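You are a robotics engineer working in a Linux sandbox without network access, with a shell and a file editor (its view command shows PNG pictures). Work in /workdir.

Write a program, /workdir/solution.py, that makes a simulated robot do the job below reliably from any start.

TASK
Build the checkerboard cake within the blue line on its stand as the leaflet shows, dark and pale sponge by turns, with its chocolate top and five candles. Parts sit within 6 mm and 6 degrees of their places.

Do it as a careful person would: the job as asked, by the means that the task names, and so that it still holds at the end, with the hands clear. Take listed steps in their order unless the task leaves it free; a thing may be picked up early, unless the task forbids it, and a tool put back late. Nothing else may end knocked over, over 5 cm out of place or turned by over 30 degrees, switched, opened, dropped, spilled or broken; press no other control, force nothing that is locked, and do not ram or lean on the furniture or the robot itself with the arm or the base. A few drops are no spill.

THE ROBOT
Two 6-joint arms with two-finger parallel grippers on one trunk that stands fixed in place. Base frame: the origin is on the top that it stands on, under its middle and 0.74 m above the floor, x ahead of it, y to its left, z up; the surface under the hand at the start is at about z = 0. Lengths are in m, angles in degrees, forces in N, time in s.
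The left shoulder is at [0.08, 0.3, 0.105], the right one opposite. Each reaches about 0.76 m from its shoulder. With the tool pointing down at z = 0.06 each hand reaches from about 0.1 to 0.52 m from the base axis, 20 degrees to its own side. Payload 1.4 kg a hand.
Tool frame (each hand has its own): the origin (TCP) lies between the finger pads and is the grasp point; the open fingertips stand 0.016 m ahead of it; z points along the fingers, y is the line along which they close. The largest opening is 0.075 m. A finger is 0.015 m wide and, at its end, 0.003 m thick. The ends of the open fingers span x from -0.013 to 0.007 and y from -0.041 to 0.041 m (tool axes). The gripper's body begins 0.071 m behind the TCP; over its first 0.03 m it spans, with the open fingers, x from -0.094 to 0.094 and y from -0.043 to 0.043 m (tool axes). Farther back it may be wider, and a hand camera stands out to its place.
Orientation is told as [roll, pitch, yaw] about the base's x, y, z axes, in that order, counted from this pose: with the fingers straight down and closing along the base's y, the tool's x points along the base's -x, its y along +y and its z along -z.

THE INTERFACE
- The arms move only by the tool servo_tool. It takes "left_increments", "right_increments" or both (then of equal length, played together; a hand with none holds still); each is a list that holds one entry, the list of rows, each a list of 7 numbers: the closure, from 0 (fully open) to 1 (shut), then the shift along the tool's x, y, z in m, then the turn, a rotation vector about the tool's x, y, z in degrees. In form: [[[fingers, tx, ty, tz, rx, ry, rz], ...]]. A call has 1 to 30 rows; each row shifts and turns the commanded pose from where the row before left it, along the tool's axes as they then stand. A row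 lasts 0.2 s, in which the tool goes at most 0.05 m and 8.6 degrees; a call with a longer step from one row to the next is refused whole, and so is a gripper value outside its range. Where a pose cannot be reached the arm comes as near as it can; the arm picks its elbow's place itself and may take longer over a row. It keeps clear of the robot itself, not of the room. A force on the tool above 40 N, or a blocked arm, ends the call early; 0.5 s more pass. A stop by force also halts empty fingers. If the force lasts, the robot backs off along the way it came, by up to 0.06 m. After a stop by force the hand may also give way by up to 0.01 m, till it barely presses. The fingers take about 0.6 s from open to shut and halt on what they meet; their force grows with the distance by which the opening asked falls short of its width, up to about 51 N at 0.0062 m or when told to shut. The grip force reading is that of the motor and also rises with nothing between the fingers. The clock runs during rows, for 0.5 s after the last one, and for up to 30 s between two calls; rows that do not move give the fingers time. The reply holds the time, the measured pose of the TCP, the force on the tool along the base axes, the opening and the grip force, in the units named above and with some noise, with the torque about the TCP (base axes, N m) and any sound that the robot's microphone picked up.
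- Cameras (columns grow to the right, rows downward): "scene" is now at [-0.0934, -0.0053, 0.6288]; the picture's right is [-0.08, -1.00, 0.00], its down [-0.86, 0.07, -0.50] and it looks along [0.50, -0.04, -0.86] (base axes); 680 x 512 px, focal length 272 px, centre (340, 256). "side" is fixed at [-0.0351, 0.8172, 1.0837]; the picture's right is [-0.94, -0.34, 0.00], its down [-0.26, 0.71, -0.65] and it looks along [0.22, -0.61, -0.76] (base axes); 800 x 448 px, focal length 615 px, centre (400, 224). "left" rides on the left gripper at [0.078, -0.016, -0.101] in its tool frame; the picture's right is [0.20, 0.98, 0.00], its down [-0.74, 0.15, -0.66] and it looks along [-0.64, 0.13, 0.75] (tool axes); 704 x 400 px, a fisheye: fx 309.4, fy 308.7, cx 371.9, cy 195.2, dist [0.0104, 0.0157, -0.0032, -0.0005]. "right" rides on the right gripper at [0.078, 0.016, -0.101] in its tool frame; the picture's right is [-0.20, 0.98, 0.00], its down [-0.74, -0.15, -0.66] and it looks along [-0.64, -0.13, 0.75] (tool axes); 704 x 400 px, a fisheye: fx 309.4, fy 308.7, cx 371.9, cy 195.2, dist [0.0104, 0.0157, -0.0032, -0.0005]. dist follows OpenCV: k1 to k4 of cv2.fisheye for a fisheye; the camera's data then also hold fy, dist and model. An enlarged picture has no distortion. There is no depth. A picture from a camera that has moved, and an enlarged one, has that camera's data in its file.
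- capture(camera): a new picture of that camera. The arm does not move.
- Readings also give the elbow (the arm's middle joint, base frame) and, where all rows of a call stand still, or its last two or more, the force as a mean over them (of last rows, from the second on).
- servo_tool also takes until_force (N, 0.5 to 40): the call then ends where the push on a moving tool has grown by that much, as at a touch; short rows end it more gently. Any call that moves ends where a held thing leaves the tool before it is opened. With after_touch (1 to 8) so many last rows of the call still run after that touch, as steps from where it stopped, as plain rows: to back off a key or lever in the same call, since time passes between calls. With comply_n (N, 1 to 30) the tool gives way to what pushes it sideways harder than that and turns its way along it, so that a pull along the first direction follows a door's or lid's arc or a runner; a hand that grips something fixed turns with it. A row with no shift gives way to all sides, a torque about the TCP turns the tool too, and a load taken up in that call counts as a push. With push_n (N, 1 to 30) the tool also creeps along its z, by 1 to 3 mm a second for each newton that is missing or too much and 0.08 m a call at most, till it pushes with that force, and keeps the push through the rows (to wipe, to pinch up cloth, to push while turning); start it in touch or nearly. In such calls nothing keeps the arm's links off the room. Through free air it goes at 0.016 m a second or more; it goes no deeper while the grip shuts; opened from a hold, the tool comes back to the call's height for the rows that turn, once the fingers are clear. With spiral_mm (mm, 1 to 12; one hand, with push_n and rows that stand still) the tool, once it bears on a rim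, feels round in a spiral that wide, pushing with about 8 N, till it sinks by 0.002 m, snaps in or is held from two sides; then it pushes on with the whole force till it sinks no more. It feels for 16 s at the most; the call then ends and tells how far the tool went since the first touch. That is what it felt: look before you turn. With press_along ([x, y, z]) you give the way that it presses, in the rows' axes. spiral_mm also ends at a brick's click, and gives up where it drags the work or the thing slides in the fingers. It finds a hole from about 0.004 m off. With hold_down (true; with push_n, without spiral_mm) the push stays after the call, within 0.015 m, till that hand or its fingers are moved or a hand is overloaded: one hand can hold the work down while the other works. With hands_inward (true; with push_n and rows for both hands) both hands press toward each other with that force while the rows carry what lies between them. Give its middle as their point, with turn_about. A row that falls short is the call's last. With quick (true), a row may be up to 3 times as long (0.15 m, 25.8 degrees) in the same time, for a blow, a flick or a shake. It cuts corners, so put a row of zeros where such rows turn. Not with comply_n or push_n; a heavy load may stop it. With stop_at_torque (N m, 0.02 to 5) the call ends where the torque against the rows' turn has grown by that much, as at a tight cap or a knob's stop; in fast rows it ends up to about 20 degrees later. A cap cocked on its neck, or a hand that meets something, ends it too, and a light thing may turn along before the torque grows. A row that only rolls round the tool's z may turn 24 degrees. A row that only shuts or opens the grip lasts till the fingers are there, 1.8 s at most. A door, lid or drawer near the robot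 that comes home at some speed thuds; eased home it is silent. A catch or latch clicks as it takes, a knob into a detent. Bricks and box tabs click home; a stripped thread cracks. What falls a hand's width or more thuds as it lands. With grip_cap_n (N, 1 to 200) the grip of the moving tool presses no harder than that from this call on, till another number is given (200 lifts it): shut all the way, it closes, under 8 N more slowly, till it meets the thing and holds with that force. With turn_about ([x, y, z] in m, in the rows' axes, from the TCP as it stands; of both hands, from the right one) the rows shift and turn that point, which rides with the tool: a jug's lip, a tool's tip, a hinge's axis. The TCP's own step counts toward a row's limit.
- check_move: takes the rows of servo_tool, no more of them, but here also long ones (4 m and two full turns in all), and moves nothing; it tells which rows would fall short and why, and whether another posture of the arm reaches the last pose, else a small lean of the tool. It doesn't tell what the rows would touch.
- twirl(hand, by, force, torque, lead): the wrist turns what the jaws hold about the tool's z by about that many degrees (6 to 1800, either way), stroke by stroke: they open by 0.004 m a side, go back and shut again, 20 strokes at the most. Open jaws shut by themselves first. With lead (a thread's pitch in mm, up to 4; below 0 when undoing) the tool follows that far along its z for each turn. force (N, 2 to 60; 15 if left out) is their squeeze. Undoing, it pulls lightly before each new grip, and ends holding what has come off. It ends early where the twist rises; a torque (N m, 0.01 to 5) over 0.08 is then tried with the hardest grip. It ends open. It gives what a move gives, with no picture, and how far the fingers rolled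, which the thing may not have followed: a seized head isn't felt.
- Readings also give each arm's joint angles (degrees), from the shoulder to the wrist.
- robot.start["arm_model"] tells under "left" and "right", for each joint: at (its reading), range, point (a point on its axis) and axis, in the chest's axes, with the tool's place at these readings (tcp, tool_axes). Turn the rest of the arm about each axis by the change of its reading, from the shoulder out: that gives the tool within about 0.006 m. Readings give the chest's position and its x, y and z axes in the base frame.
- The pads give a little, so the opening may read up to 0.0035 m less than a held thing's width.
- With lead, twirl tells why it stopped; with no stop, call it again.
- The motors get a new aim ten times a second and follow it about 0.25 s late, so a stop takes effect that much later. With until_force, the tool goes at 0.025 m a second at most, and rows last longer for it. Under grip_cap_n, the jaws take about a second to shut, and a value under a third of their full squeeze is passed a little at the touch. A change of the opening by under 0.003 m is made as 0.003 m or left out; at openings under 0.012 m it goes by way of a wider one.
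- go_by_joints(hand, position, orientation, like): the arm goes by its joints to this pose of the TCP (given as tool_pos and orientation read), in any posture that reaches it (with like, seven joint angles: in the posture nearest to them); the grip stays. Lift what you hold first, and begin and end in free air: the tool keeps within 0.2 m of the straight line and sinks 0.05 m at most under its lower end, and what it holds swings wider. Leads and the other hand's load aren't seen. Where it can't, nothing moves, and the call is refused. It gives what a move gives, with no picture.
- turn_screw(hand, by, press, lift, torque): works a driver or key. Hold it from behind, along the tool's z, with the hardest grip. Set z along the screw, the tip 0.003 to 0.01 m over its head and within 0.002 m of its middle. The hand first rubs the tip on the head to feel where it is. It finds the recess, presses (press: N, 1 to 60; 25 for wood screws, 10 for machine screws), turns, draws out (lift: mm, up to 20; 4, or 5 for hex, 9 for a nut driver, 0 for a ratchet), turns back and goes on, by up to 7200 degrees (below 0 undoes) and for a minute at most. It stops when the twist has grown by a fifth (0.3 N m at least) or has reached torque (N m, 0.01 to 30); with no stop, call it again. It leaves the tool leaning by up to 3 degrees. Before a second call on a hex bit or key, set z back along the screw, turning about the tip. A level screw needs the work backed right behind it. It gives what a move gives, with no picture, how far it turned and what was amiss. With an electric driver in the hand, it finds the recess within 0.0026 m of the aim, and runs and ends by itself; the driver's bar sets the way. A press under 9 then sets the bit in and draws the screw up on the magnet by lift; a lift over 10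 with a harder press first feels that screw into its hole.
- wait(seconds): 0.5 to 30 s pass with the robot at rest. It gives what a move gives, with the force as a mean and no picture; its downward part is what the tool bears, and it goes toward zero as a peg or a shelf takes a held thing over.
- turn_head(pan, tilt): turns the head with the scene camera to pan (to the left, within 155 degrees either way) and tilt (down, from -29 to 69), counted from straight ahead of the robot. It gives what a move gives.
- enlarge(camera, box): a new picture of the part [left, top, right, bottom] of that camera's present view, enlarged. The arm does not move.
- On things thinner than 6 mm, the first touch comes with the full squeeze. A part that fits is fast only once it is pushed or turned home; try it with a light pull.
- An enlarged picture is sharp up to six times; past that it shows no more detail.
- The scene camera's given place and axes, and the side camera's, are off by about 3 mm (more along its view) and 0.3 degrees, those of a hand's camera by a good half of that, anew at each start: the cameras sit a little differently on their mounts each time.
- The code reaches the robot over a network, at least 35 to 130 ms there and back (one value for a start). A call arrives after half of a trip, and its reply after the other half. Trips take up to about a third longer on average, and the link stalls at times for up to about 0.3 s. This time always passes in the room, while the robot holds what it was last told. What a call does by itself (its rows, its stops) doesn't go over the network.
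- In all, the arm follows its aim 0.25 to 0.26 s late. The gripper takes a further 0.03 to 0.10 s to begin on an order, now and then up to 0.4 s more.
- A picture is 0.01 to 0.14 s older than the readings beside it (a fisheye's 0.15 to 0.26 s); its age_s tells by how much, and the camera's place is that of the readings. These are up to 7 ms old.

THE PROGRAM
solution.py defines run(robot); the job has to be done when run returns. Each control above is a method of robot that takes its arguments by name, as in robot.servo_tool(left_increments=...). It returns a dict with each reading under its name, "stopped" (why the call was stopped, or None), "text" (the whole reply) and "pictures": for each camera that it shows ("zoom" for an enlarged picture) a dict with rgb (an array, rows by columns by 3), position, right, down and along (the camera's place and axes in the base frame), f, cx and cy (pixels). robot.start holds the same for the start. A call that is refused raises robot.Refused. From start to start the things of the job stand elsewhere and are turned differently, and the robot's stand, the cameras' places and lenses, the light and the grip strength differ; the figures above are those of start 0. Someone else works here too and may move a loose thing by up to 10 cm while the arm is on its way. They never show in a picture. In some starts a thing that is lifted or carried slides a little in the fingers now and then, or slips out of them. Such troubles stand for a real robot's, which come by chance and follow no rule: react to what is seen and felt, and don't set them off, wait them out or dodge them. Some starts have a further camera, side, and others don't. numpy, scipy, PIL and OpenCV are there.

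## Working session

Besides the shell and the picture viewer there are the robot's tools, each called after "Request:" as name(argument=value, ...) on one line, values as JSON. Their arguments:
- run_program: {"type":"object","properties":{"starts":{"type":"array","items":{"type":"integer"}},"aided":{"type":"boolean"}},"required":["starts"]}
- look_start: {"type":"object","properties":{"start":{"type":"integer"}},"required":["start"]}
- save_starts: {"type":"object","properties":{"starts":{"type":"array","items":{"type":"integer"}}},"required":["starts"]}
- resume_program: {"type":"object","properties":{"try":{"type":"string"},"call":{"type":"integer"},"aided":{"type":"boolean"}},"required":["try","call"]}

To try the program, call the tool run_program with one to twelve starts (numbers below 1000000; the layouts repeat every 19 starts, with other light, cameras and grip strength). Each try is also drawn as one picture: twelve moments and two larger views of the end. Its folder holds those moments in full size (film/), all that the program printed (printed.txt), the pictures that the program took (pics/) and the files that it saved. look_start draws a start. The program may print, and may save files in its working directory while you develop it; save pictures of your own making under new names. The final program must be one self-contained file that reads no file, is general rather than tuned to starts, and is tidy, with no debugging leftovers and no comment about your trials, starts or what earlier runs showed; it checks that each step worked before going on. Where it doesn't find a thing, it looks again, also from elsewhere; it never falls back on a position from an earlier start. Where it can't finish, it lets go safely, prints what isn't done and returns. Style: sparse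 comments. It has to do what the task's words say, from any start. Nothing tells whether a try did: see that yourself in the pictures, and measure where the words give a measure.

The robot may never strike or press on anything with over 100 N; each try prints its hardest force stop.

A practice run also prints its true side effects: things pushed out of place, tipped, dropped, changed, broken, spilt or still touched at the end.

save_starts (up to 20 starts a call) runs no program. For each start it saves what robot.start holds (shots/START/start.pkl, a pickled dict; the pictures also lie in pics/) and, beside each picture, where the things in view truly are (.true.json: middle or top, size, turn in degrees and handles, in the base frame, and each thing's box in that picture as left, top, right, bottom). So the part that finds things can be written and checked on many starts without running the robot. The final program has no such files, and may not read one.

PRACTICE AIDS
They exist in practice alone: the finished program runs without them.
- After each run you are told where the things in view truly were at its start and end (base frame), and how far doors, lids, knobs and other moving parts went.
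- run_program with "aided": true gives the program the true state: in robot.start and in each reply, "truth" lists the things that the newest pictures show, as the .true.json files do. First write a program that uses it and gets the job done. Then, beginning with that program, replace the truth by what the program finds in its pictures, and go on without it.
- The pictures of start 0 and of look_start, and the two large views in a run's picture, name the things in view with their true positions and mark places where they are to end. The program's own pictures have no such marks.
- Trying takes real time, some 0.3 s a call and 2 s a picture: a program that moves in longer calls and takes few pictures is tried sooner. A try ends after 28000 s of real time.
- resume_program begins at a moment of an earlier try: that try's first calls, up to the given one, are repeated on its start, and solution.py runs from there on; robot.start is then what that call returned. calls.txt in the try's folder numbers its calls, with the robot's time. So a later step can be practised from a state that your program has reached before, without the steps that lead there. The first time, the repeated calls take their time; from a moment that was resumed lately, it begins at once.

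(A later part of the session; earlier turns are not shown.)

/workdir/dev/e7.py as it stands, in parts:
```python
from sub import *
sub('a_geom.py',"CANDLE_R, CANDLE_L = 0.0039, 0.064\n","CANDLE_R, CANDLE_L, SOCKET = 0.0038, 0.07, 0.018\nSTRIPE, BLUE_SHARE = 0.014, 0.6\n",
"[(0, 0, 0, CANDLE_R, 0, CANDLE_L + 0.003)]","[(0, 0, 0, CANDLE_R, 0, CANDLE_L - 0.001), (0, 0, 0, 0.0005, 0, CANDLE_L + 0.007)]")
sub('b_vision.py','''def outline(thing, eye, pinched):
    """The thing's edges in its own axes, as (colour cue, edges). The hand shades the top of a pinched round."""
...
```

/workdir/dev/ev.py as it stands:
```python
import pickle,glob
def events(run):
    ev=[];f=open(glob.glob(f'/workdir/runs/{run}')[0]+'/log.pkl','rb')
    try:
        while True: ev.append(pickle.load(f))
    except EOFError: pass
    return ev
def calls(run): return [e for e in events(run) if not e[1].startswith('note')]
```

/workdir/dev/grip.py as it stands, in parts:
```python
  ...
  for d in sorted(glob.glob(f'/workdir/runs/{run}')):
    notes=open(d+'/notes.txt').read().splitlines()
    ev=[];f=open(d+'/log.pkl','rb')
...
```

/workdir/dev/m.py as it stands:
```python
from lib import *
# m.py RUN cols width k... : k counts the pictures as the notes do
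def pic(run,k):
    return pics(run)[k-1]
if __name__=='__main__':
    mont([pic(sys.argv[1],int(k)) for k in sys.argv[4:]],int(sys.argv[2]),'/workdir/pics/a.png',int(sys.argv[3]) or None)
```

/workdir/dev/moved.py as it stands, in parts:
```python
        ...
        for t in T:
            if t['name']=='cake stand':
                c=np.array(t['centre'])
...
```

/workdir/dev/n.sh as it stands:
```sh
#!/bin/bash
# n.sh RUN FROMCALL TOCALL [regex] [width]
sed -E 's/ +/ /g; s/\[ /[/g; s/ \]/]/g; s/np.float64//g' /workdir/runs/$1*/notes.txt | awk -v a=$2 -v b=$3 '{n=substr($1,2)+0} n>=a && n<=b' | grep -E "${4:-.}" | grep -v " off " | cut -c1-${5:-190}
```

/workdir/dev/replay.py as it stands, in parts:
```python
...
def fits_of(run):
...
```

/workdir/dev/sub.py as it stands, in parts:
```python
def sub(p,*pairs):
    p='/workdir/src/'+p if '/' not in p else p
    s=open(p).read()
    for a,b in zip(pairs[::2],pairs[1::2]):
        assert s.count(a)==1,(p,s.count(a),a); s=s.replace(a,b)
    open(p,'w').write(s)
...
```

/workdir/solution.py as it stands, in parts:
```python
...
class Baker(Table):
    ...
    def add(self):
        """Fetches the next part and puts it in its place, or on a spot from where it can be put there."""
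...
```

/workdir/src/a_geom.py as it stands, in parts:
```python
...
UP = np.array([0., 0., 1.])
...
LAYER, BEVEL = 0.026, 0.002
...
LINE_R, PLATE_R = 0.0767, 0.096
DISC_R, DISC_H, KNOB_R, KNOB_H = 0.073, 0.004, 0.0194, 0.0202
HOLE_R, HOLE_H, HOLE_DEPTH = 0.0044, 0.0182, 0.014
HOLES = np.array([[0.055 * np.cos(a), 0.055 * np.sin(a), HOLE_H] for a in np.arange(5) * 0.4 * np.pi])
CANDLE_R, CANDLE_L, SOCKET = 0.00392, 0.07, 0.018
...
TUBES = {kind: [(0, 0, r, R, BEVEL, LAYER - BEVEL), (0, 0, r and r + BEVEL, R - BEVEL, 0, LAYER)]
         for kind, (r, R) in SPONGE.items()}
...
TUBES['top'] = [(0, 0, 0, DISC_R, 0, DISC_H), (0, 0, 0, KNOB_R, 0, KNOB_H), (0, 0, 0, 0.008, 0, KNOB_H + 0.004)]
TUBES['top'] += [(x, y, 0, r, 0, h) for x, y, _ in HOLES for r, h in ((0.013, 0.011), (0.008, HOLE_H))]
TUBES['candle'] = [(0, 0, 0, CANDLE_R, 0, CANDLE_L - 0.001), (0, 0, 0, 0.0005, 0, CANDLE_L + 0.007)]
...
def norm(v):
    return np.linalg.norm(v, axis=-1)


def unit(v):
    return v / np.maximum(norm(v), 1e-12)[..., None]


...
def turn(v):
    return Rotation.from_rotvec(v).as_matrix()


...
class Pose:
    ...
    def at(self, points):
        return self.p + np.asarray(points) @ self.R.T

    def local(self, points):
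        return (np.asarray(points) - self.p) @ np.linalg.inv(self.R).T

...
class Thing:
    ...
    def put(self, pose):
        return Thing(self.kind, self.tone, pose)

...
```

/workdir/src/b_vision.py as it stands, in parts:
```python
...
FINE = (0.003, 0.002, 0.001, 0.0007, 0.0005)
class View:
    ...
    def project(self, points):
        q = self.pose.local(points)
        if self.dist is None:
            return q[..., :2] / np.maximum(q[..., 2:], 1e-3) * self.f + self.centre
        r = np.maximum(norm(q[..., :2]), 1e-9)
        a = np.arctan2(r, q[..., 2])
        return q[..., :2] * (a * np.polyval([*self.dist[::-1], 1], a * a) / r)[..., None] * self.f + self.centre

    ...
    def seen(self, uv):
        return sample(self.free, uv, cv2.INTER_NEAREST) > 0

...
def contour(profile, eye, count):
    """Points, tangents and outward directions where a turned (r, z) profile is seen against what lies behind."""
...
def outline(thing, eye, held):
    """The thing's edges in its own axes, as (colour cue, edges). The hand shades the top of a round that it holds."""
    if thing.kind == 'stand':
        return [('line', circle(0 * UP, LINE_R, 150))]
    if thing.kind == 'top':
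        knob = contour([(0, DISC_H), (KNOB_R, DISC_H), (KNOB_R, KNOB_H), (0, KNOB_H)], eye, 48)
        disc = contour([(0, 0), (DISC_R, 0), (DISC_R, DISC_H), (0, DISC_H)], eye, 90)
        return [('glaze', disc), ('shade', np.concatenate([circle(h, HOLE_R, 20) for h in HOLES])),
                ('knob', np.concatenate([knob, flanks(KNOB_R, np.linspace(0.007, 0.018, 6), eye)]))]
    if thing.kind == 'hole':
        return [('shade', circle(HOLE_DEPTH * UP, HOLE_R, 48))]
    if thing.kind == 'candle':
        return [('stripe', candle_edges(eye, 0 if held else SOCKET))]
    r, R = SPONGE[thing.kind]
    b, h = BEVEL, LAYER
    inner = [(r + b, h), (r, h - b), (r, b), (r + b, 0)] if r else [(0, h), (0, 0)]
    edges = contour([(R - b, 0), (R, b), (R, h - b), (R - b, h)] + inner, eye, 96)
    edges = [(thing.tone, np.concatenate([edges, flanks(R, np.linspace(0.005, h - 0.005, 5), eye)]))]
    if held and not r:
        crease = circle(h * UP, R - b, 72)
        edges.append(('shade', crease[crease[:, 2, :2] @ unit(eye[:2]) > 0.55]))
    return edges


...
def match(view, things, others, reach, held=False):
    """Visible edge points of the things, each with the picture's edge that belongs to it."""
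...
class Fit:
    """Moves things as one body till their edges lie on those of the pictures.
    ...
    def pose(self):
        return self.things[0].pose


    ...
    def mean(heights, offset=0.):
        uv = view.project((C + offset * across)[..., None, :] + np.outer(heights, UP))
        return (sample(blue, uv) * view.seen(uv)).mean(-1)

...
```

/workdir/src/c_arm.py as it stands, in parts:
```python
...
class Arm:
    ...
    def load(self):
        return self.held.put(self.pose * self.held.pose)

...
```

View /workdir/pics/a.png

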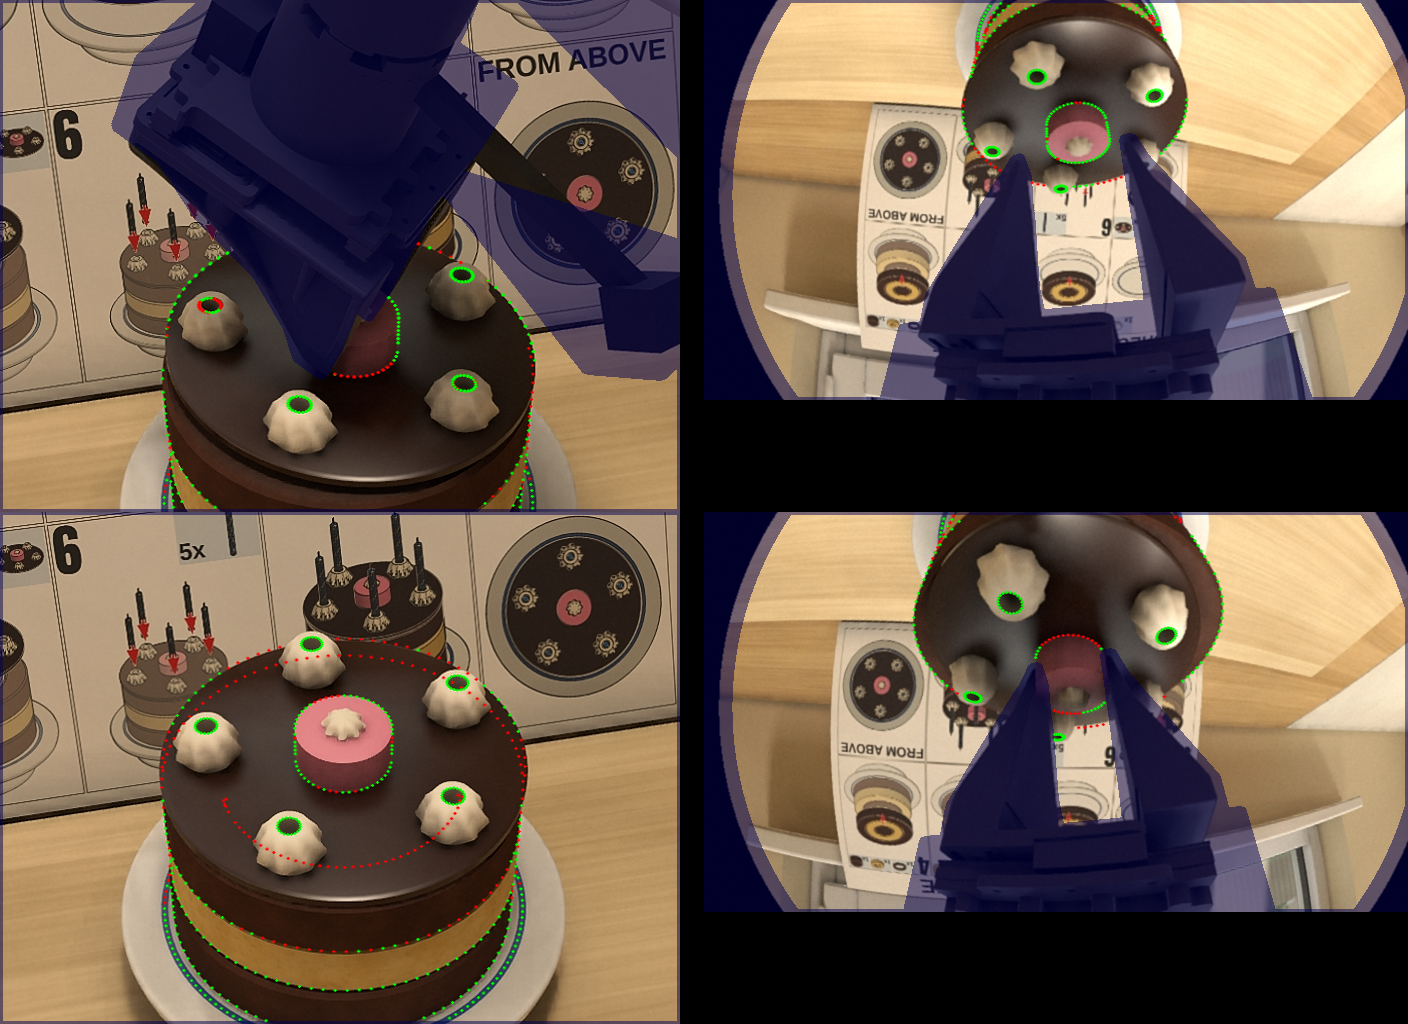

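```bash
cd /workdir/dev; cat > t28.py <<'E'
from replay import *
import re
np.set_printoptions(precision=1,suppress=True,floatmode='fixed')
def vec(s): return np.array([float(x) for x in s.split()])
rows=[]
for d in sorted(glob.glob('/workdir/runs/02[67]*')):
    run=d.split('/')[-1]; L=load(run)
    stand=[t['centre'] for e in L if e[3].get('truth') for t in e[3]['truth'] if t['name']=='cake stand'][-1]
    T={}
    for l in open(d+'/notes.txt'):
        m=re.match(r'c\d+ p(\d+)   seat .*true \[([^]]*)\] t0',l)
        if m and abs(vec(m[2])[2]-144)<1.1: T[int(m[1])]=vec(m[2])[:2]-np.array(stand[:2])*1e3
    last=None
    for n,views,kw in fits_of(run):
        if kw['things'][0].kind=='stand': last=kw
        if n in T and kw['things'][0].kind=='top' and not kw['jaws'] and np.size(kw['shift'])==3 and kw['shift'][2]>1e-4:
            V=views(); top=Fit(V,**kw).things[0]
            cake=Fit(V,**last)
            for _ in range(2): cake=Fit(V,cake.things,[top.put(top.pose)],0.005,0.7)
            goal=cake.pose*Pose(3*LAYER*UP); out=[]
            for dz in (0,.001,.002):
                f=Fit(V,[top.put(Pose(goal.at(dz*UP),top.pose.R))],cake.things,np.array([.004,.004,1e-5]),3.)
                out.append(goal.local(f.pose.p)[:2]*1e3-T[n])
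            f=Fit(V,[top],cake.things,.004,3.)
            print(run[:11],n,'hand' if V[0].dist is not None else 'head','q%.2f n%3d'%(cake.quality,cake.count),'true',T[n],*out,'free',goal.local(f.pose.p)*1e3-np.r_[T[n],0]); rows.append(out)
print(np.mean(rows,0),np.std(rows,0))
E
python3 t28.py
```

```text
027_start0 129 hand q0.53 n 45 true [-2.0  0.0] [0.7 1.5] [-0.2  1.0] [-1.0  0.3] free [0.7 1.5 0.1]
027_start14 118 hand q0.62 n 43 true [0.0 0.0] [ 2.7 -0.0] [ 1.6 -0.2] [ 0.5 -0.3] free [ 1.3 -0.2  1.2]
027_start17 112 hand q0.64 n 64 true [ 1.0 -3.0] [2.5 0.2] [1.4 0.2] [0.3 0.2] free [1.4 0.2 1.0]
027_start17 114 head q0.91 n217 true [ 1.0 -3.0] [ 1.5 -0.8] [ 0.5 -0.2] [-0.6  0.3] free [ 4.9 -2.3 -3.3]
027_start17 117 head q0.92 n222 true [ 1.0 -3.0] [ 1.5 -0.8] [ 0.5 -0.3] [-0.6  0.3] free [ 4.8 -2.3 -3.2]
027_start17 120 head q0.91 n219 true [ 1.0 -3.0] [ 1.5 -0.8] [ 0.4 -0.3] [-0.6  0.3] free [ 4.8 -2.3 -3.2]
027_start3 136 hand q0.59 n 39 true [1.0 1.0] [2.3 1.1] [1.2 0.4] [ 0.1 -0.3] free [1.9 0.9 0.3]
027_start3 138 head q0.89 n214 true [1.0 1.0] [ 1.7 -0.3] [ 0.7 -0.4] [-0.4 -0.5] free [ 8.4 -1.0 -6.5]
027_start3 158 hand q0.64 n 40 true [1.0 1.0] [1.2 0.8] [0.2 0.0] [-0.8 -0.8] free [ 1.5  1.0 -0.3]
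027_start5 139 hand q0.59 n 49 true [0.0 1.0] [ 4.8 -0.8] [ 3.7 -0.9] [ 2.6 -0.9] free [ 1.6 -0.8  2.9]
027_start7 121 hand q0.67 n 62 true [1.0 0.0] [2.4 0.4] [1.4 0.1] [ 0.3 -0.4] free [1.9 0.3 0.5]
027_start7 123 head q0.82 n172 true [1.0 0.0] [ 1.8 -1.0] [ 0.8 -0.8] [-0.3 -0.6] free [ 7.7 -2.2 -5.5]
027_start7 133 hand q0.73 n 80 true [ 2.0 -5.0] [1.2 1.1] [0.0 0.9] [-1.1  1.0] free [ 2.2  1.3 -1.0]
027_start7 135 head q0.79 n165 true [ 2.0 -5.0] [ 1.0 -0.1] [-0.0  0.1] [-1.1  0.4] free [10.1 -2.2 -8.7]
027_start7 145 hand q0.72 n 83 true [ 1.0 -3.0] [2.1 0.8] [0.8 0.5] [-0.4  0.6] free [ 3.1  1.0 -1.0]
027_start8 141 hand q0.55 n 46 true [-4.0  1.0] [ 2.8 -0.8] [ 1.7 -1.0] [ 0.8 -1.3] free [ 3.1 -0.7 -0.3]
[[ 2.0  0.0]
 [ 0.9 -0.0]
 [-0.1 -0.1]] [[0.9 0.8]
 [0.9 0.6]
 [0.9 0.6]]
```

```bash
cd /workdir/dev; cat > t29.py <<'E'
from replay import *
import re
np.set_printoptions(precision=2,suppress=True,floatmode='fixed')
R=[]
for s in (0,3,5,7,8,14):
    T={}
    for e in load(f'027_start{s}'):
        if e[3].get('truth') and sum(t['name']=='birthday candle' and t['centre'][2]>.17 for t in e[3]['truth'])==5: T=e[3]['truth']
    C=np.array([t['centre'][:2] for t in T if t['name']=='birthday candle']); R.append(norm(C-C.mean(0)).mean())
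print(np.array(R)*1e3,[t for t in T if 'top' in t['name']],[t for t in T if 'candle' in t['name']][0])
# gather clean views of a free top
data=[]
for d in sorted(glob.glob('/workdir/runs/027*')):
    run=d.split('/')[-1]; seen=set()
    for n,views,kw in fits_of(run):
        if kw['things'][0].kind=='top' and len(kw['things'])==1 and not kw['jaws'] and n not in seen and kw['tilt']>.1:
            V=views(); f=Fit(V[:1],**kw); seen.add(n)
            if f.quality>.7 and V[0].dist is not None: data.append((V[:1],f.things,kw['others']))
print(len(data))
data=data[::2][:16]
H0=HOLES.copy()
def setp(p):
    global DISC_R,DISC_H,KNOB_R,KNOB_H,HOLE_R,HOLES
    DISC_R,KNOB_R,KNOB_H,HOLE_R=p[:4]; HOLES=H0*[.054/.055,.054/.055,0]+[0,0,p[4]]
    TUBES['top']=[(0,0,0,DISC_R,0,DISC_H),(0,0,0,KNOB_R,0,KNOB_H),(0,0,0,0.008,0,KNOB_H+0.004)]+[(x,y,0,r,0,h) for x,y,_ in HOLES for r,h in ((0.013,0.011),(0.008,p[4]))]
def cost(p):
    setp(p); c=[];q=[]
    for V,th,ot in data:
        f=Fit(V,th,ot,.005,3.,FINE); D=match(V[0],f.things,ot,.001); e=((V[0].project(D[:,:3])-D[:,3:5])*D[:,5:7]).sum(1)
        c.append((D[:,7]*np.minimum(e**2,1.5)).sum()/D[:,7].sum()); q.append(f.quality)
    return np.mean(c),np.mean(q)
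p=np.array([.072,.019,.020,.0043,.018])
for it in range(2):
  for i,h in enumerate((.0005,.0003,.0006,.0002,.0006)):
    c=[cost(p+k*h*np.eye(5)[i])[0] for k in (-1,0,1)]
    p[i]+=h*np.clip((c[0]-c[2])/2/max(c[0]-2*c[1]+c[2],1e-6),-2,2)
  print(p*1e3,cost(p),flush=True)
E
timeout 570 python3 t29.py
```

```text
[53.73 53.87 53.88 53.57 54.22 53.81] [{'name': 'chocolate cake top', 'centre': [0.417, -0.221, 0.144], 'size': [0.146, 0.146, 0.023], 'yaw': -18.0, 'tilt': 0, 'foot_top_z': [0.132, 0.155]}] {'name': 'birthday candle', 'centre': [0.433, -0.169, 0.172], 'size': [0.008, 0.008, 0.07], 'yaw': -98.0, 'tilt': 0, 'foot_top_z': [0.137, 0.207]}
41
[72.00 19.00 20.00  4.30 19.20] (np.float64(0.36187715758149785), np.float64(0.7844547191341227))
[72.00 19.00 20.00  4.30 18.00] (np.float64(0.29672231554728135), np.float64(0.8033266463009995))
```

```bash
cd /workdir/dev; cat > t30.py <<'E'
from replay import *
np.set_printoptions(precision=2,suppress=True,floatmode='fixed')
data=[]
for d in sorted(glob.glob('/workdir/runs/027*')):
    run=d.split('/')[-1]; seen=set()
    for n,views,kw in fits_of(run):
        if kw['things'][0].kind=='top' and len(kw['things'])==1 and not kw['jaws'] and n not in seen and kw['tilt']>.1:
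            V=views(); f=Fit(V[:1],**dict(kw,shift=.005)); seen.add(n)
            if f.quality>.7:
                D=match(V[0],f.things,kw['others'],.0015); D=D[D[:,7]>.5]
                data.append((V[0],f.pose,f.pose.local(D[:,:3]),D))
print(len(data),sum(v.dist is None for v,*_ in data))
def deform(L,p):
    L=L.copy(); rho=norm(L[:,:2]); u=unit(L*[1,1,0]); disc=rho>.07; knob=rho<.021; hole=~disc&~knob
    h=HOLES[norm(L[:,None]-HOLES).argmin(1)]
    L[hole]+=(unit(h*[1,1,0])*p[0]+UP*p[1]+unit(L-h)*p[2])[hole]
    L[knob]+=(u*p[3]+np.outer((L[:,2]-DISC_H)/(KNOB_H-DISC_H),UP)*p[4])[knob]
    L[disc]+=np.outer(L[:,2]<.002,UP)[disc]*p[5]
    return L
for name,sel in (('hand',[d for d in data if d[0].dist is not None][:30]),('head',[d for d in data if d[0].dist is None])):
    def res(x):
        out=[]
        for i,(v,pose,L,D) in enumerate(sel):
            y=x[6+6*i:12+6*i]*1e-3; uv=v.project((pose*Pose(y[:3],turn(y[3:]*10))).at(deform(L,x[:6]*1e-3)))
            out.append(((uv-D[:,3:5])*D[:,5:7]).sum(1)); out.append(x[6+6*i:12+6*i]*.03)
        return np.concatenate(out+[x[:6]*.3])
    x=np.zeros(6+6*len(sel)); r=least_squares(res,x,loss='cauchy',f_scale=.5,max_nfev=12)
    print(name,'hole rho,h,r  knob R,H  disc bottom',r.x[:6],np.median(abs(res(x))),np.median(abs(r.fun)),'pose',r.x[6:].reshape(-1,6).mean(0))
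E
timeout 570 python3 t30.py
```

```text
47 6
hand hole rho,h,r  knob R,H  disc bottom [-0.75  1.61 -0.11 -0.40  1.78  0.66] 0.2347116768360393 0.15434616900866927 pose [-1.28  0.15 -0.25 -0.09 -0.26  0.02]
head hole rho,h,r  knob R,H  disc bottom [-0.83  1.73 -0.04 -0.40  1.88  0.22] 0.18600642681122231 0.09897667213315262 pose [-6.53  2.06  4.79 -0.08 -0.30  0.00]
```

```bash
cd /workdir/dev; python3 bias.py large 027 | sed -E 's/ +/ /g; s/\[ /[/g; s/ ray.*\|/ |/' | cut -c1-170; cd ..; grep -h -B1 " down " runs/027*/notes.txt | grep " down .* 10.0 " | sed -E 's/.*down \[([^]]*)\].*rel \[([^]]*)\]/\1 \2/' | awk '{s+=$6-$3-10; n++} END{print "candle z true-measured", s/n, n}'
```

```text
027_start0 dark large ring left 1 n 48.0 ('19.2', '0.83') bias [2.0 0.2 0.9] | held [-1.0 -1.0] final [-1.0 -1.0] seat [-1.4 -0.9]
027_start0 pale large ring left 0 n 28.4 ('18.9', '0.83') bias [-0.3 -0.1 0.4] | held [2.0 -1.0] final [2.0 -1.0] seat [1.8 -0.7]
027_start0 dark large ring right n 32.3 ('19.8', '0.83') bias [-0.8 0.7 0.8] | held [1.0 -2.0] final [1.0 -2.0] seat [0.8 -0.9]
027_start1 dark large ring left 1 n 51.0 ('18.4', '0.82') bias [0.8 0.9 0.8] | held [-1.0 0.0] final [-2.0 0.0] seat [-1.9 0.4]
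027_start1 pale large ring left 0 n 45.0 ('18.1', '0.81') bias [0.6 1.9 1.4] | held [1.0 0.0] final [1.0 0.0] seat [0.2 0.7]
027_start11 dark large ring left 1 n 44.0 ('19.4', '0.84') bias [2.1 1.2 0.7] | held [-1.0 0.0] final [-1.0 0.0] seat [-1.6 -0.2]
027_start11 pale large ring left 0 n 37.6 ('18.9', '0.82') bias [-1.2 -1.9 1.9] | held [3.0 2.0] final [3.0 2.0] seat [2.2 2.1]
027_start13 dark large ring left 1 n 50.0 ('19.2', '0.83') bias [-0.5 1.6 2.4] | held [0.0 -1.0] final [0.0 -1.0] seat [0.4 -1.0]
027_start13 pale large ring left 0 n 44.5 ('19.6', '0.83') bias [-1.6 2.4 5.0] | held [1.0 -1.0] final [1.0 -1.0] seat [0.6 0.1]
027_start14 dark large ring right n 41.0 ('19.9', '0.83') bias [0.6 0.9 0.0] | held [-1.0 0.0] final [0.0 1.0] seat [-1.0 1.3]
027_start14 pale large ring right n 37.1 ('20.2', '0.83') bias [1.2 -0.1 -0.1] | held [0.0 0.0] final [0.0 0.0] seat [0.0 -0.2]
027_start14 dark large ring right n 42.7 ('20.4', '0.82') bias [0.6 0.1 -0.4] | held [0.0 -1.0] final [0.0 -1.0] seat [-0.0 -0.6]
027_start17 dark large ring right n 46.9 ('20.0', '0.83') bias [-2.0 1.4 1.9] | held [0.0 -1.0] final [0.0 -1.0] seat [-0.6 -1.0]
027_start17 pale large ring right n 47.2 ('19.5', '0.83') bias [-1.6 1.0 1.4] | held [0.0 0.0] final [0.0 0.0] seat [-0.8 -0.2]
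027_start17 dark large ring right n 53.9 ('20.0', '0.82') bias [-1.2 1.3 1.0] | held [-1.0 0.0] final [0.0 0.0] seat [-0.7 0.2]
027_start3 dark large ring left 1 n 53.0 ('19.5', '0.84') bias [1.3 0.8 0.5] | held [1.0 -1.0] final [1.0 -1.0] seat [1.1 -0.9]
027_start3 pale large ring left 0 n 51.4 ('18.5', '0.82') bias [0.3 0.1 0.9] | held [0.0 2.0] final [0.0 2.0] seat [-0.3 2.0]
027_start3 dark large ring left 0 n 51.4 ('19.5', '0.82') bias [1.4 0.9 0.3] | held [0.0 -1.0] final [0.0 -1.0] seat [-0.4 -0.5]
027_start5 dark large ring right n 47.0 ('19.6', '0.82') bias [-0.9 1.0 0.6] | held [1.0 -1.0] final [2.0 0.0] seat [1.4 -0.5]
027_start5 pale large ring right n 42.3 ('19.9', '0.84') bias [-1.5 1.1 1.8] | held [0.0 -1.0] final [0.0 -1.0] seat [-0.3 -0.8]
027_start5 dark large ring right n 47.3 ('19.6', '0.81') bias [-0.1 0.2 0.4] | held [0.0 -1.0] final [0.0 -1.0] seat [0.9 -1.7]
027_start7 dark large ring right n 47.5 ('19.7', '0.84') bias [2.1 -0.0 -1.0] | held [-1.0 1.0] final [-1.0 1.0] seat [-1.1 0.7]
027_start7 pale large ring right n 47.0 ('20.3', '0.83') bias [1.9 0.7 -1.0] | held [1.0 0.0] final [1.0 0.0] seat [0.7 -0.3]
027_start7 dark large ring right n 54.4 ('20.0', '0.82') bias [2.5 -0.1 -1.7] | held [-1.0 1.0] final [-1.0 1.0] seat [-0.9 0.3]
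027_start8 dark large ring right n 43.7 ('19.8', '0.82') bias [-1.5 0.8 1.3] | held [2.0 -1.0] final [2.0 0.0] seat [2.0 -0.9]
027_start8 pale large ring right n 46.7 ('19.4', '0.81') bias [-1.1 -0.2 2.1] | held [-2.0 -1.0] final [-2.0 -1.0] seat [-0.2 -1.8]
027_start8 dark large ring right n 48.6 ('20.1', '0.82') bias [-1.3 0.0 3.6] | held [-1.0 -1.0] final [-1.0 -1.0] seat [0.2 -1.1]
027_start9 dark large ring right n 47.9 ('19.9', '0.83') bias [0.2 0.2 -0.1] | held [0.0 1.0] final [0.0 1.0] seat [0.2 0.7]
027_start9 pale large ring left 0 n 54.5 ('20.0', '0.83') bias [2.0 -0.3 -0.1] | held [-3.0 0.0] final [-3.0 -1.0] seat [-2.6 0.0]
candle z true-measured 0.0366667 30
```

```bash
cd /workdir; dev/n.sh 027_start0 548 590 "PLAN|TROUBLE| error| down|seat|stray|TEXT|review|survey|stand|cake" 175 | head -40; dev/n.sh 027_start3 288 316 "PLAN|TROUBLE| error| down|seat|stray|TEXT|review|survey|grip|held" 175 | head -20;  dev/n.sh 027_start3 530 640 "PLAN|TROUBLE|TEXT|grip|slid |held" 175 | head -24
```

```text
c549 p223 cake 0.67 214.76 [0.2 -0.2 -0.1] [0.7 0.] [0.2 0.2 0.2] | true [417. -70. 34.] t0 miss [-3.1 0.1 -0.5]
c549 p223 down [-0.8 -0.1 0.5] 0.55 3.0 | true rel [1.5 1.3 2.5]
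c553 p224 cake 0.66 151.82 [0. 0.4 -0.7] [0.7 -0.] [0.5 0.3 0.4] | true [417. -70. 34.] t0 miss [-3.1 0.6 -1.2]
c553 p224 seat 0.68 83.54 [-0.1 0.1 -0.2] 0.39 [] | true [371. -101. 172.] t0 miss [-0.1 2.5 -1.7]
c556 p225 stand 0.63 239.62 [418.9 -68.9 49.7]
c558 p226 cake 0.41 138.95 [3.3 -0.1 -4.1] [0.1 -1.5] [0.4 0.1 0.5] | true [417. -70. 34.] t0 miss [1.5 2. -4.1]
c558 p226 review 0.71 77.48 [1.2 -2.5 1.5] 1.84 hole 0.71 34.0
c558 p226 review 0.17 19.03 [-0. -0.1 -0.] 0.73 hole 0.69 33.0
c558 p226 review 0.78 86.12 [0.6 -1.5 1.] 0.58 hole 0.71 34.0
c558 p226 review 0.72 81.88 [1.1 -2.1 1.1] 0.44 hole 0.71 34.0
c558 p226 review 0.84 99.94 [0.4 -1.2 0.6] 0.65 hole 0.71 34.0
c558 p226 seat 0.12 13.58 [-0. -0. -0.7] 0.17 [] | true [432. -19. 172.] t0 miss [0.2 4.8 -1.5]
c560 p227 survey 0 1 1000
c562 p228 survey 1 1 1000
c564 p229 survey 2 1 1000
c567 p230 survey 3 1 1000
c570 p231 survey 4 1 1000
c573 p232 survey 5 1 1000
c576 p233 survey 6 1 1000
c578 p233 TROUBLE no candle is within reach
c580 p234 stand 0.7 274.84 [418.5 -68.8 49.7]
c582 p235 cake 0.6 213.39 [2.5 0. -3.3] [0.5 -1.2] [0.4 0.1 0.4] | true [417. -70. 34.] t0 miss [0.2 2.1 -3.3]
c582 p235 review 0.72 77.93 [1.1 -2.1 1.4] 1.08 hole 0.69 33.05
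c582 p235 review 0.77 88.05 [0.5 -1.2 0.8] 0.42 hole 0.69 33.0
c582 p235 review 0.8 94.29 [1.1 -2. 1.] 0.47 hole 0.71 34.0
c582 p235 review 0.84 100.25 [0.4 -0.6 0.6] 0.34 hole 0.69 33.11
c582 p235 seat 0.58 65.75 [-0. -0.3 0.7] 4.32 [] | true [432. -19. 172.] t0 miss [1.8 2.4 -0.2]
c291 p109 TEXT stopped in row 4 (right hand): the held thing left the tool; the commanded pose is now the measured one []
c291 p109 gripped 39.3 3.6
c292 p109 TEXT stopped in row 2 (right hand): the held thing left the tool; the commanded pose is now the measured one []
c292 p109 TROUBLE the right arm was stopped: stopped in row 2 (right hand): the held thing left the tool; the commanded pose is now the measured one
c294 p110 held 0.93 94.17 [-0.5 -0.8 0.1] [1.1 -0.4] [0.4 0.2 0.2] 37.0 0.83 | true [305. -221. 52.] t1 miss [7. 2.7 3.7]
c302 p112 seat 0.0 0.0 [-0. -0. 0.] 0.0 [100. 100. 11.9] | true [416. -59. 67.] t0 miss [1.9 1.7 52.]
c302 p112 review dark large ring 1.0
c302 p112 review pale small ring 1.0
c304 p113 survey 0 1 78.68
c306 p114 survey 1 1 78.68
c308 p115 survey 2 0 78.68
c308 p115 [1122s cpu 34] PLAN dark round right 0.82 lean 24.0 None
c315 p118 gripped 38.5 3.4
c532 p211 held 0.75 129.02 [-0.1 0. -0.1] [0.8 0.5] [0.2 0.4 0.3] 7.3 None | true [437. -110. 209.] t1 miss [3.9 2.9 1.]
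c538 p213 held 0.79 137.21 [-0.1 -0.2 0.2] [0.1 0.5] [0.2 0.3 0.3] 7.3 None | true [437. -108. 192.] t2 miss [3.1 4.1 1.7]
c543 p216 held 0.75 110.19 [0.1 0. -0.] [0.7 0.9] [0.2 0.4 0.3] 7.3 None | true [437. -108. 181.] t2 miss [3.3 3.7 1.8]
c546 p218 held 0.83 81.45 [-0.1 -0.1 0.1] [0.6 0.8] [0.2 0.5 0.4] 7.3 None | true [436. -108. 174.] t2 miss [3.7 4.5 1.4]
c550 p219 [1993s cpu 57] PLAN candle left 1.37 lean 28.0 None
c561 p224 gripped 7.3 9.0
c564 p226 held 0.89 187.41 [0.1 0.1 1.3] [-0.5 1.4] [0.5 0.3 0.6] 7.3 None | true [242. -68. 81.] t1 miss [3. -3. 3.8]
c564 p226 slid [1.5 0.7 0.9]
c564 p226 TROUBLE the candle cannot be put in its place as it is held
c567 p228 held 0.83 175.53 [0.1 -0.1 0.2] [0.3 0.1] [0.3 0.2 0.3] 7.3 None | true [284. 142. 79.] t1 miss [4. 1. 0.8]
c577 p231 [2056s cpu 60] PLAN candle right 1.33 lean 28.0 None
c588 p236 gripped 7.5 4.9
c591 p238 held 0.87 164.86 [-0.8 -1.2 -0.7] [0.8 0.4] [0.1 0.5 0.5] 6.7 None | true [244. -159. 83.] t1 miss [5.9 3.6 6.6]
c591 p238 slid [-1.5 -0.7 -0.8]
c594 p240 held 0.88 166.1 [0.1 -0.2 -0.] [-0.5 0.2] [0.1 0.3 0.3] 6.7 None | true [372. -26. 210.] t1 miss [2.3 3.2 2.2]
c600 p242 held 0.86 161.34 [-0. 0. -0.1] [0.6 0.5] [0.1 0.3 0.3] 6.7 None | true [378. -24. 193.] t1 miss [2.4 3.2 1.7]
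c605 p245 held 0.86 162.33 [0. 0. -0.1] [0.8 0.6] [0.1 0.3 0.3] 6.7 None | true [376. -24. 194.] t1 miss [2.5 2.9 2.4]
c608 p247 held 0.8 125.33 [0.1 -0.1 -0.1] [0.8 0.6] [0.1 0.4 0.4] 6.5 None | true [375. -25. 180.] t1 miss [3.4 3.4 2.2]
c611 p249 held 0.9 102.78 [0. 0.1 -0.2] [0.7 0.4] [0.2 0.4 0.4] 6.5 None | true [376. -25. 174.] t1 miss [3.2 3.5 3.]
c615 p250 [2163s cpu 64] PLAN candle right 1.43 lean 28.0 None
c626 p255 gripped 7.3 10.9
c629 p257 held 0.88 148.28 [-4.5 -0.8 -9.] [0.1 0.2] [0.1 0.8 0.7] 7.3 None | true [285. 145. 75.] t1 miss [-0.3 6.4 5.9]
c629 p257 slid [-6.5 -0.8 -6.]
c633 p259 held 0.84 144.87 [0.2 -0.1 -0.1] [-0.5 0.5] [0.1 0.4 0.3] 7.3 None | true [375. -89. 214.] t1 miss [4.5 2.5 3.1]
```

```bash
cd /workdir/dev; cat > moved.py <<'E'
from ev import *
import sys,re,numpy as np
for run in sys.argv[1:]:
  for d in sorted(glob.glob('/workdir/runs/'+run)):
    C=calls(d.split('/')[-1]); first={}; told=set()
    plans=[(int(l.split()[0][1:]),l.split('PLAN')[1].split(' lean')[0]) for l in open(d+'/notes.txt') if 'PLAN' in l]
    for e in C:
        for t in e[3].get('truth') or []:
            c=np.array(t['centre']); L=first.setdefault(t['name'],[])
            low=c[2]<(.056 if 'candle' in t['name'] else .036 if 'stand' in t['name'] else .029)
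            if low and all(np.linalg.norm(c-o)>.012 for o in L):
                L.append(c)
                if plans and e[0]>plans[0][0]:
                    print(d[-11:],'c%d'%e[0],t['name'],(c*1e3).round(),'t',t['tilt'],[p for p in plans if p[0]<=e[0]][-1])
E
python3 moved.py '027*' '026*'
```

```text
/027_start2 c47 cake stand [ 353. -165.   34.] t 0 (16, ' dark large ring right 1.01')
/027_start3 c568 birthday candle [285. 144.  49.] t 1 (550, ' candle left 1.37')
/027_start7 c213 large chocolate sponge ring [290.  82.  27.] t 0 (186, ' dark large ring left 4.1')
/027_start8 c246 large chocolate sponge ring [286.  14.  28.] t 1 (232, ' dark large ring left 3.03')
/027_start8 c334 chocolate cake top [ 459. -371.   26.] t 0 (322, ' dark top right 0.24')
/027_start9 c44 cake stand [373. -54.  34.] t 0 (43, ' dark large ring right 0.95')
/027_start9 c195 large vanilla sponge ring [297. 227.  27.] t 0 (171, ' pale large ring left 1.2')
/027_start9 c199 large vanilla sponge ring [298. 213.  27.] t 0 (171, ' pale large ring left 1.2')
/026_start3 c109 chocolate sponge round [ 452. -215.   27.] t 0 (95, ' dark round right 1.09')
/026_start3 c348 chocolate sponge round [463. 142.  27.] t 0 (284, ' dark round right 0.09')
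/026_start8 c247 vanilla sponge round [455.   1.  27.] t 0 (181, ' pale round right 0.01')
/026_start8 c322 large chocolate sponge ring [281.   9.  27.] t 0 (295, ' dark large ring left 4.01')
```

```bash
cd /workdir; sed -E 's/ +/ /g; s/\[ /[/g; s/ \]/]/g' runs/027_start9/notes.txt | awk '{n=substr($1,2)+0} n>=44 && n<=52' | grep " off " | cut -c1-160; cd dev; python3 - <<'E'
from ev import *
c=calls('027_start9')
for n in (44,46,48,51): print(n,c[n][3].get('right_joint angles'),c[n][3].get('right_tool_pos'),c[n][3].get('right_force'))
E
python3 m.py 027_start9 2 640 23 25
```

```text
c46 p23 off [-1.2 -0.8 -3.1] [0. -0.2 1. -0.4 -0.1 0.1] [0. 0. 0. 0. 0. 0.]
c48 p24 off [4.7 3.2 4.1] [0. -0.3 -0.1 -1.2 -0.2 0.1] [0. -0.1 0.6 -0.3 -0. 0.1]
c49 p24 off [4.7 3. 3.9] [-0. -0.4 0.2 -1.4 -0.1 0.1] [0. -0.3 0.5 -1. -0.2 0.2]
c50 p24 off [4.9 2.3 3.6] [-0.1 0.1 -0.7 -0.6 -0.2 -0.] [0. -0.5 0.6 -1.8 -0.2 0.2]
c51 p24 off [4.6 2.8 3.5] [0. -0.6 0.6 -1.6 -0.3 0.1] [0. -0.5 0.2 -2.1 -0.4 0.2]
44 [38.0, 53.5, 0.0, 38.6, 71.7, 98.1, 26.1] [0.4637, 0.0096, 0.0702] [-0.2, -0.1, 0.4]
46 [37.9, 53.6, 0.0, 42.2, 68.8, 98.2, 26.0] [0.4641, 0.0082, 0.0539] [1.4, 0.3, 1.1]
48 [37.9, 52.3, 0.0, 49.1, 61.3, 98.4, 26.1] [0.4699, 0.0122, 0.0349] [0.0, -0.4, 0.0]
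51 [37.8, 52.0, 0.0, 49.9, 60.7, 98.4, 26.0] [0.4698, 0.0118, 0.0342] [1.5, -0.8, 1.1]
```

View /workdir/pics/a.png

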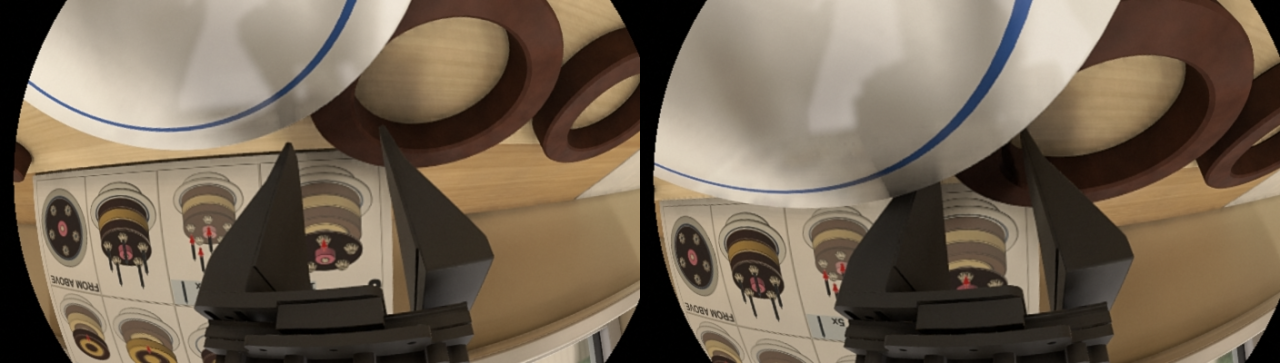

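```bash
cd /workdir/dev; cat sub.py; cat > /tmp/ed3.py <<'E'
from sub import *
sub('a_geom.py',"0.073, 0.004, 0.0194, 0.0202","0.073, 0.005, 0.019, 0.023","0.0044, 0.0182, 0.014","0.00433, 0.0208, 0.0158",
"[[0.055 * np.cos(a), 0.055 * np.sin(a), HOLE_H]","[[0.0541 * np.cos(a), 0.0541 * np.sin(a), HOLE_H]","((0.013, 0.011), (0.008, HOLE_H))","((0.013, 0.013), (0.008, HOLE_H))")
sub('b_vision.py',"contour([(0, 0), (DISC_R, 0), (DISC_R, DISC_H), (0, DISC_H)], eye, 90)","contour([(0, 0.0013), (DISC_R, 0.0013), (DISC_R, DISC_H), (0, DISC_H)], eye, 90)","np.linspace(0.007, 0.018, 6)","np.linspace(0.008, 0.02, 6)")
E
PYTHONPATH=/workdir/dev python3 /tmp/ed3.py; cat > t31.py <<'E'
from replay import *
import re
np.set_printoptions(precision=1,suppress=True,floatmode='fixed')
def vec(s): return np.array([float(x) for x in s.split()])
for d in sorted(glob.glob('/workdir/runs/027*')):
    run=d.split('/')[-1]; T={}; on=False
    for l in open(d+'/notes.txt'):
        if 'PLAN' in l: on='top' in l
        m=re.match(r'c\d+ p(\d+)  down .*true rel \[([^]]*)\]',l)
        if m and on: T[int(m[1])]=vec(m[2])
    for n,views,kw in fits_of(run):
        if n in T and kw['jaws'] and kw['shift']==.002: V=views(); f=Fit(V,**kw); f=Fit(V,**dict(kw,things=f.things)); held=f
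        if n in T and kw['things'][0].kind=='stand':
            c=Fit(V,**dict(kw,others=[held.things[0]]+kw['others'][1:])); e=(c.pose*Pose(3*LAYER*UP)).local(held.pose.p)*1e3
            print(run,n,'q%.2f n%d'%(held.quality,held.count),'cake q%.2f n%d'%(c.quality,c.count),c.spread[:3]*1e3,'true',T[n],'err',e-T[n]+[0,0,.5])
E
python3 t31.py; python3 t28.py | tail -20 | cut -c1-140
```

```text
def sub(p,*pairs):
    p='/workdir/src/'+p if '/' not in p else p
    s=open(p).read()
    for a,b in zip(pairs[::2],pairs[1::2]):
        assert s.count(a)==1,(p,s.count(a),a); s=s.replace(a,b)
    open(p,'w').write(s)
def between(p,a,b,new):
    p='/workdir/src/'+p
    s=open(p).read(); i=s.index(a); j=s.index(b,i+1) if b else len(s)
    open(p,'w').write(s[:i]+new+s[j:])
027_start0 128 q0.82 n102 cake q0.33 n4 [0.7 0.7 3.6] true [-3.0  0.0  0.5] err [ 2.1 -1.2 -0.3]
027_start14 117 q0.75 n80 cake q0.40 n5 [0.8 0.5 3.2] true [0.0 0.0 0.5] err [-0.9 -0.8 -0.6]
027_start17 111 q0.79 n98 cake q0.35 n7 [0.8 0.4 3.2] true [ 1.0 -3.0  0.5] err [-2.2  2.1 -0.4]
027_start3 133 q0.73 n93 cake q0.64 n18 [0.7 0.4 1.7] true [2.0 0.0 0.5] err [-1.1 -0.9  0.5]
027_start3 134 q0.74 n93 cake q0.65 n18 [0.7 0.4 1.6] true [2.0 0.0 0.5] err [-1.0 -1.0  0.1]
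027_start3 135 q0.72 n89 cake q0.67 n19 [0.7 0.4 1.5] true [ 2.0  0.0 -0.5] err [-0.9 -0.3  0.1]
027_start3 149 q0.74 n89 cake q0.57 n13 [0.7 0.4 2.7] true [1.0 0.0 0.5] err [-0.8 -0.2 -0.4]
027_start3 150 q0.75 n89 cake q0.57 n13 [0.7 0.4 2.7] true [1.0 0.0 0.5] err [-0.7 -0.1 -0.5]
027_start3 151 q0.74 n88 cake q0.56 n13 [0.7 0.4 2.7] true [1.0 0.0 0.5] err [-0.8 -0.0  0.1]
027_start3 155 q0.73 n88 cake q0.54 n13 [0.8 0.4 2.4] true [0.0 1.0 0.5] err [-0.7 -0.7 -0.1]
027_start3 156 q0.73 n87 cake q0.65 n16 [0.8 0.3 2.3] true [0.0 1.0 0.5] err [-0.7 -0.8 -0.3]
027_start3 157 q0.72 n87 cake q0.63 n15 [0.7 0.3 2.3] true [1.0 1.0 0.5] err [-1.2 -0.7 -0.5]
027_start5 115 q0.72 n77 cake q0.52 n14 [0.6 0.3 1.9] true [-2.0  2.0  0.5] err [ 0.4 -1.9  0.8]
027_start5 116 q0.73 n79 cake q0.41 n12 [0.6 0.3 1.9] true [-2.0  2.0 -0.5] err [ 0.6 -1.8  1.5]
027_start5 117 q0.71 n78 cake q0.54 n15 [0.6 0.3 1.8] true [-1.0  2.0  0.5] err [ 0.0 -1.8  0.4]
027_start5 122 q0.72 n78 cake q0.50 n14 [0.6 0.3 1.7] true [-1.0  1.0  0.5] err [ 0.3 -2.1  0.3]
027_start5 123 q0.75 n81 cake q0.49 n14 [0.7 0.3 2.0] true [-1.0  1.0 -0.5] err [ 0.6 -1.8 -0.0]
027_start5 124 q0.72 n79 cake q0.53 n14 [0.6 0.4 1.7] true [-1.0  1.0 -0.5] err [ 0.6 -1.5  0.6]
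027_start5 128 q0.70 n78 cake q0.50 n12 [0.7 0.7 2.1] true [0.0 2.0 0.5] err [ 0.2 -2.2  1.1]
027_start5 129 q0.71 n79 cake q0.46 n12 [0.7 0.6 1.8] true [ 0.0  2.0 -0.5] err [ 0.2 -2.1  1.5]
027_start5 130 q0.72 n80 cake q0.48 n15 [0.7 0.7 1.6] true [ 0.0  2.0 -0.5] err [ 0.4 -1.9  1.2]
027_start5 136 q0.73 n82 cake q0.40 n12 [0.8 0.4 1.8] true [-1.0  0.0  0.5] err [ 0.4 -1.8  0.1]
027_start5 137 q0.70 n79 cake q0.42 n12 [0.7 0.5 1.8] true [0.0 0.0 0.5] err [-0.2 -1.4 -0.7]
027_start5 138 q0.70 n76 cake q0.50 n15 [0.7 0.5 1.8] true [ 0.0  1.0 -0.5] err [ 0.1 -2.3 -0.1]
027_start7 120 q0.74 n80 cake q0.52 n14 [0.8 0.4 2.9] true [1.0 0.0 0.5] err [ 0.2 -0.0  0.8]
027_start7 132 q0.77 n87 cake q0.47 n12 [0.7 0.3 2.4] true [ 2.0 -5.0  0.5] err [-3.6  4.5 -0.3]
027_start7 144 q0.77 n91 cake q0.51 n12 [0.8 0.4 2.5] true [ 1.0 -3.0  0.5] err [-2.5  3.3 -0.4]
027_start8 140 q0.80 n91 cake q0.56 n10 [0.7 0.3 2.6] true [-4.0  1.0  0.5] err [ 0.5 -1.4  0.2]
027_start14 118 hand q0.60 n 39 true [0.0 0.0] [ 0.1 -0.2] [-1.0 -0.3] [-2.0 -0.5] free [-0.8 -0.3  0.8]
027_start17 112 hand q0.64 n 60 true [ 1.0 -3.0] [-0.1  0.2] [-1.2  0.4] [-2.4  0.3] free [-0.6  0.3  0.5]
027_start17 114 head q0.91 n215 true [ 1.0 -3.0] [-1.0  0.5] [-2.0  1.0] [-3.1  1.4] free [-1.4  0.7  0.4]
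027_start17 117 head q0.92 n220 true [ 1.0 -3.0] [-1.0  0.4] [-2.0  0.9] [-3.0  1.4] free [-1.5  0.7  0.5]
027_start17 120 head q0.91 n218 true [ 1.0 -3.0] [-1.0  0.5] [-2.0  1.0] [-3.0  1.4] free [-1.5  0.7  0.5]
027_start3 136 hand q0.60 n 37 true [1.0 1.0] [-0.7 -0.6] [-1.8 -1.3] [-2.8 -2.0] free [ 0.1 -0.1 -0.8]
027_start3 138 head q0.89 n211 true [1.0 1.0] [-0.7 -0.1] [-1.8 -0.1] [-2.8  0.0] free [ 1.3 -0.3 -2.0]
027_start3 158 hand q0.66 n 36 true [1.0 1.0] [-1.4 -0.7] [-2.4 -1.4] [-3.4 -2.1] free [-0.5 -0.1 -0.9]
027_start5 139 hand q0.60 n 46 true [0.0 1.0] [ 1.8 -0.7] [ 0.6 -0.8] [-0.4 -0.8] free [-0.1 -0.8  1.6]
027_start7 121 hand q0.65 n 55 true [1.0 0.0] [-0.2 -0.4] [-1.3 -0.7] [-2.3 -1.1] free [ 0.1 -0.3 -0.3]
027_start7 123 head q0.83 n171 true [1.0 0.0] [-0.5 -0.4] [-1.5 -0.2] [-2.6  0.0] free [ 0.3 -0.6 -0.7]
027_start7 133 hand q0.76 n 81 true [ 2.0 -5.0] [-1.7  0.5] [-2.8  0.4] [-4.0  0.2] free [ 0.3  0.8 -1.8]
027_start7 135 head q0.80 n166 true [ 2.0 -5.0] [-1.4  0.6] [-2.4  0.8] [-3.5  1.1] free [ 2.5 -0.5 -3.8]
027_start7 145 hand q0.73 n 81 true [ 1.0 -3.0] [-1.0  0.3] [-2.1  0.3] [-3.2  0.2] free [ 1.1  0.5 -1.8]
027_start8 141 hand q0.59 n 45 true [-4.0  1.0] [ 0.2 -1.4] [-0.9 -1.6] [-1.9 -1.1] free [ 1.4 -1.0 -1.2]
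[[-0.6 -0.1]
 [-1.7 -0.1]
 [-2.8 -0.2]] [[0.8 0.6]
 [0.8 0.8]
 [0.8 1.1]]
```

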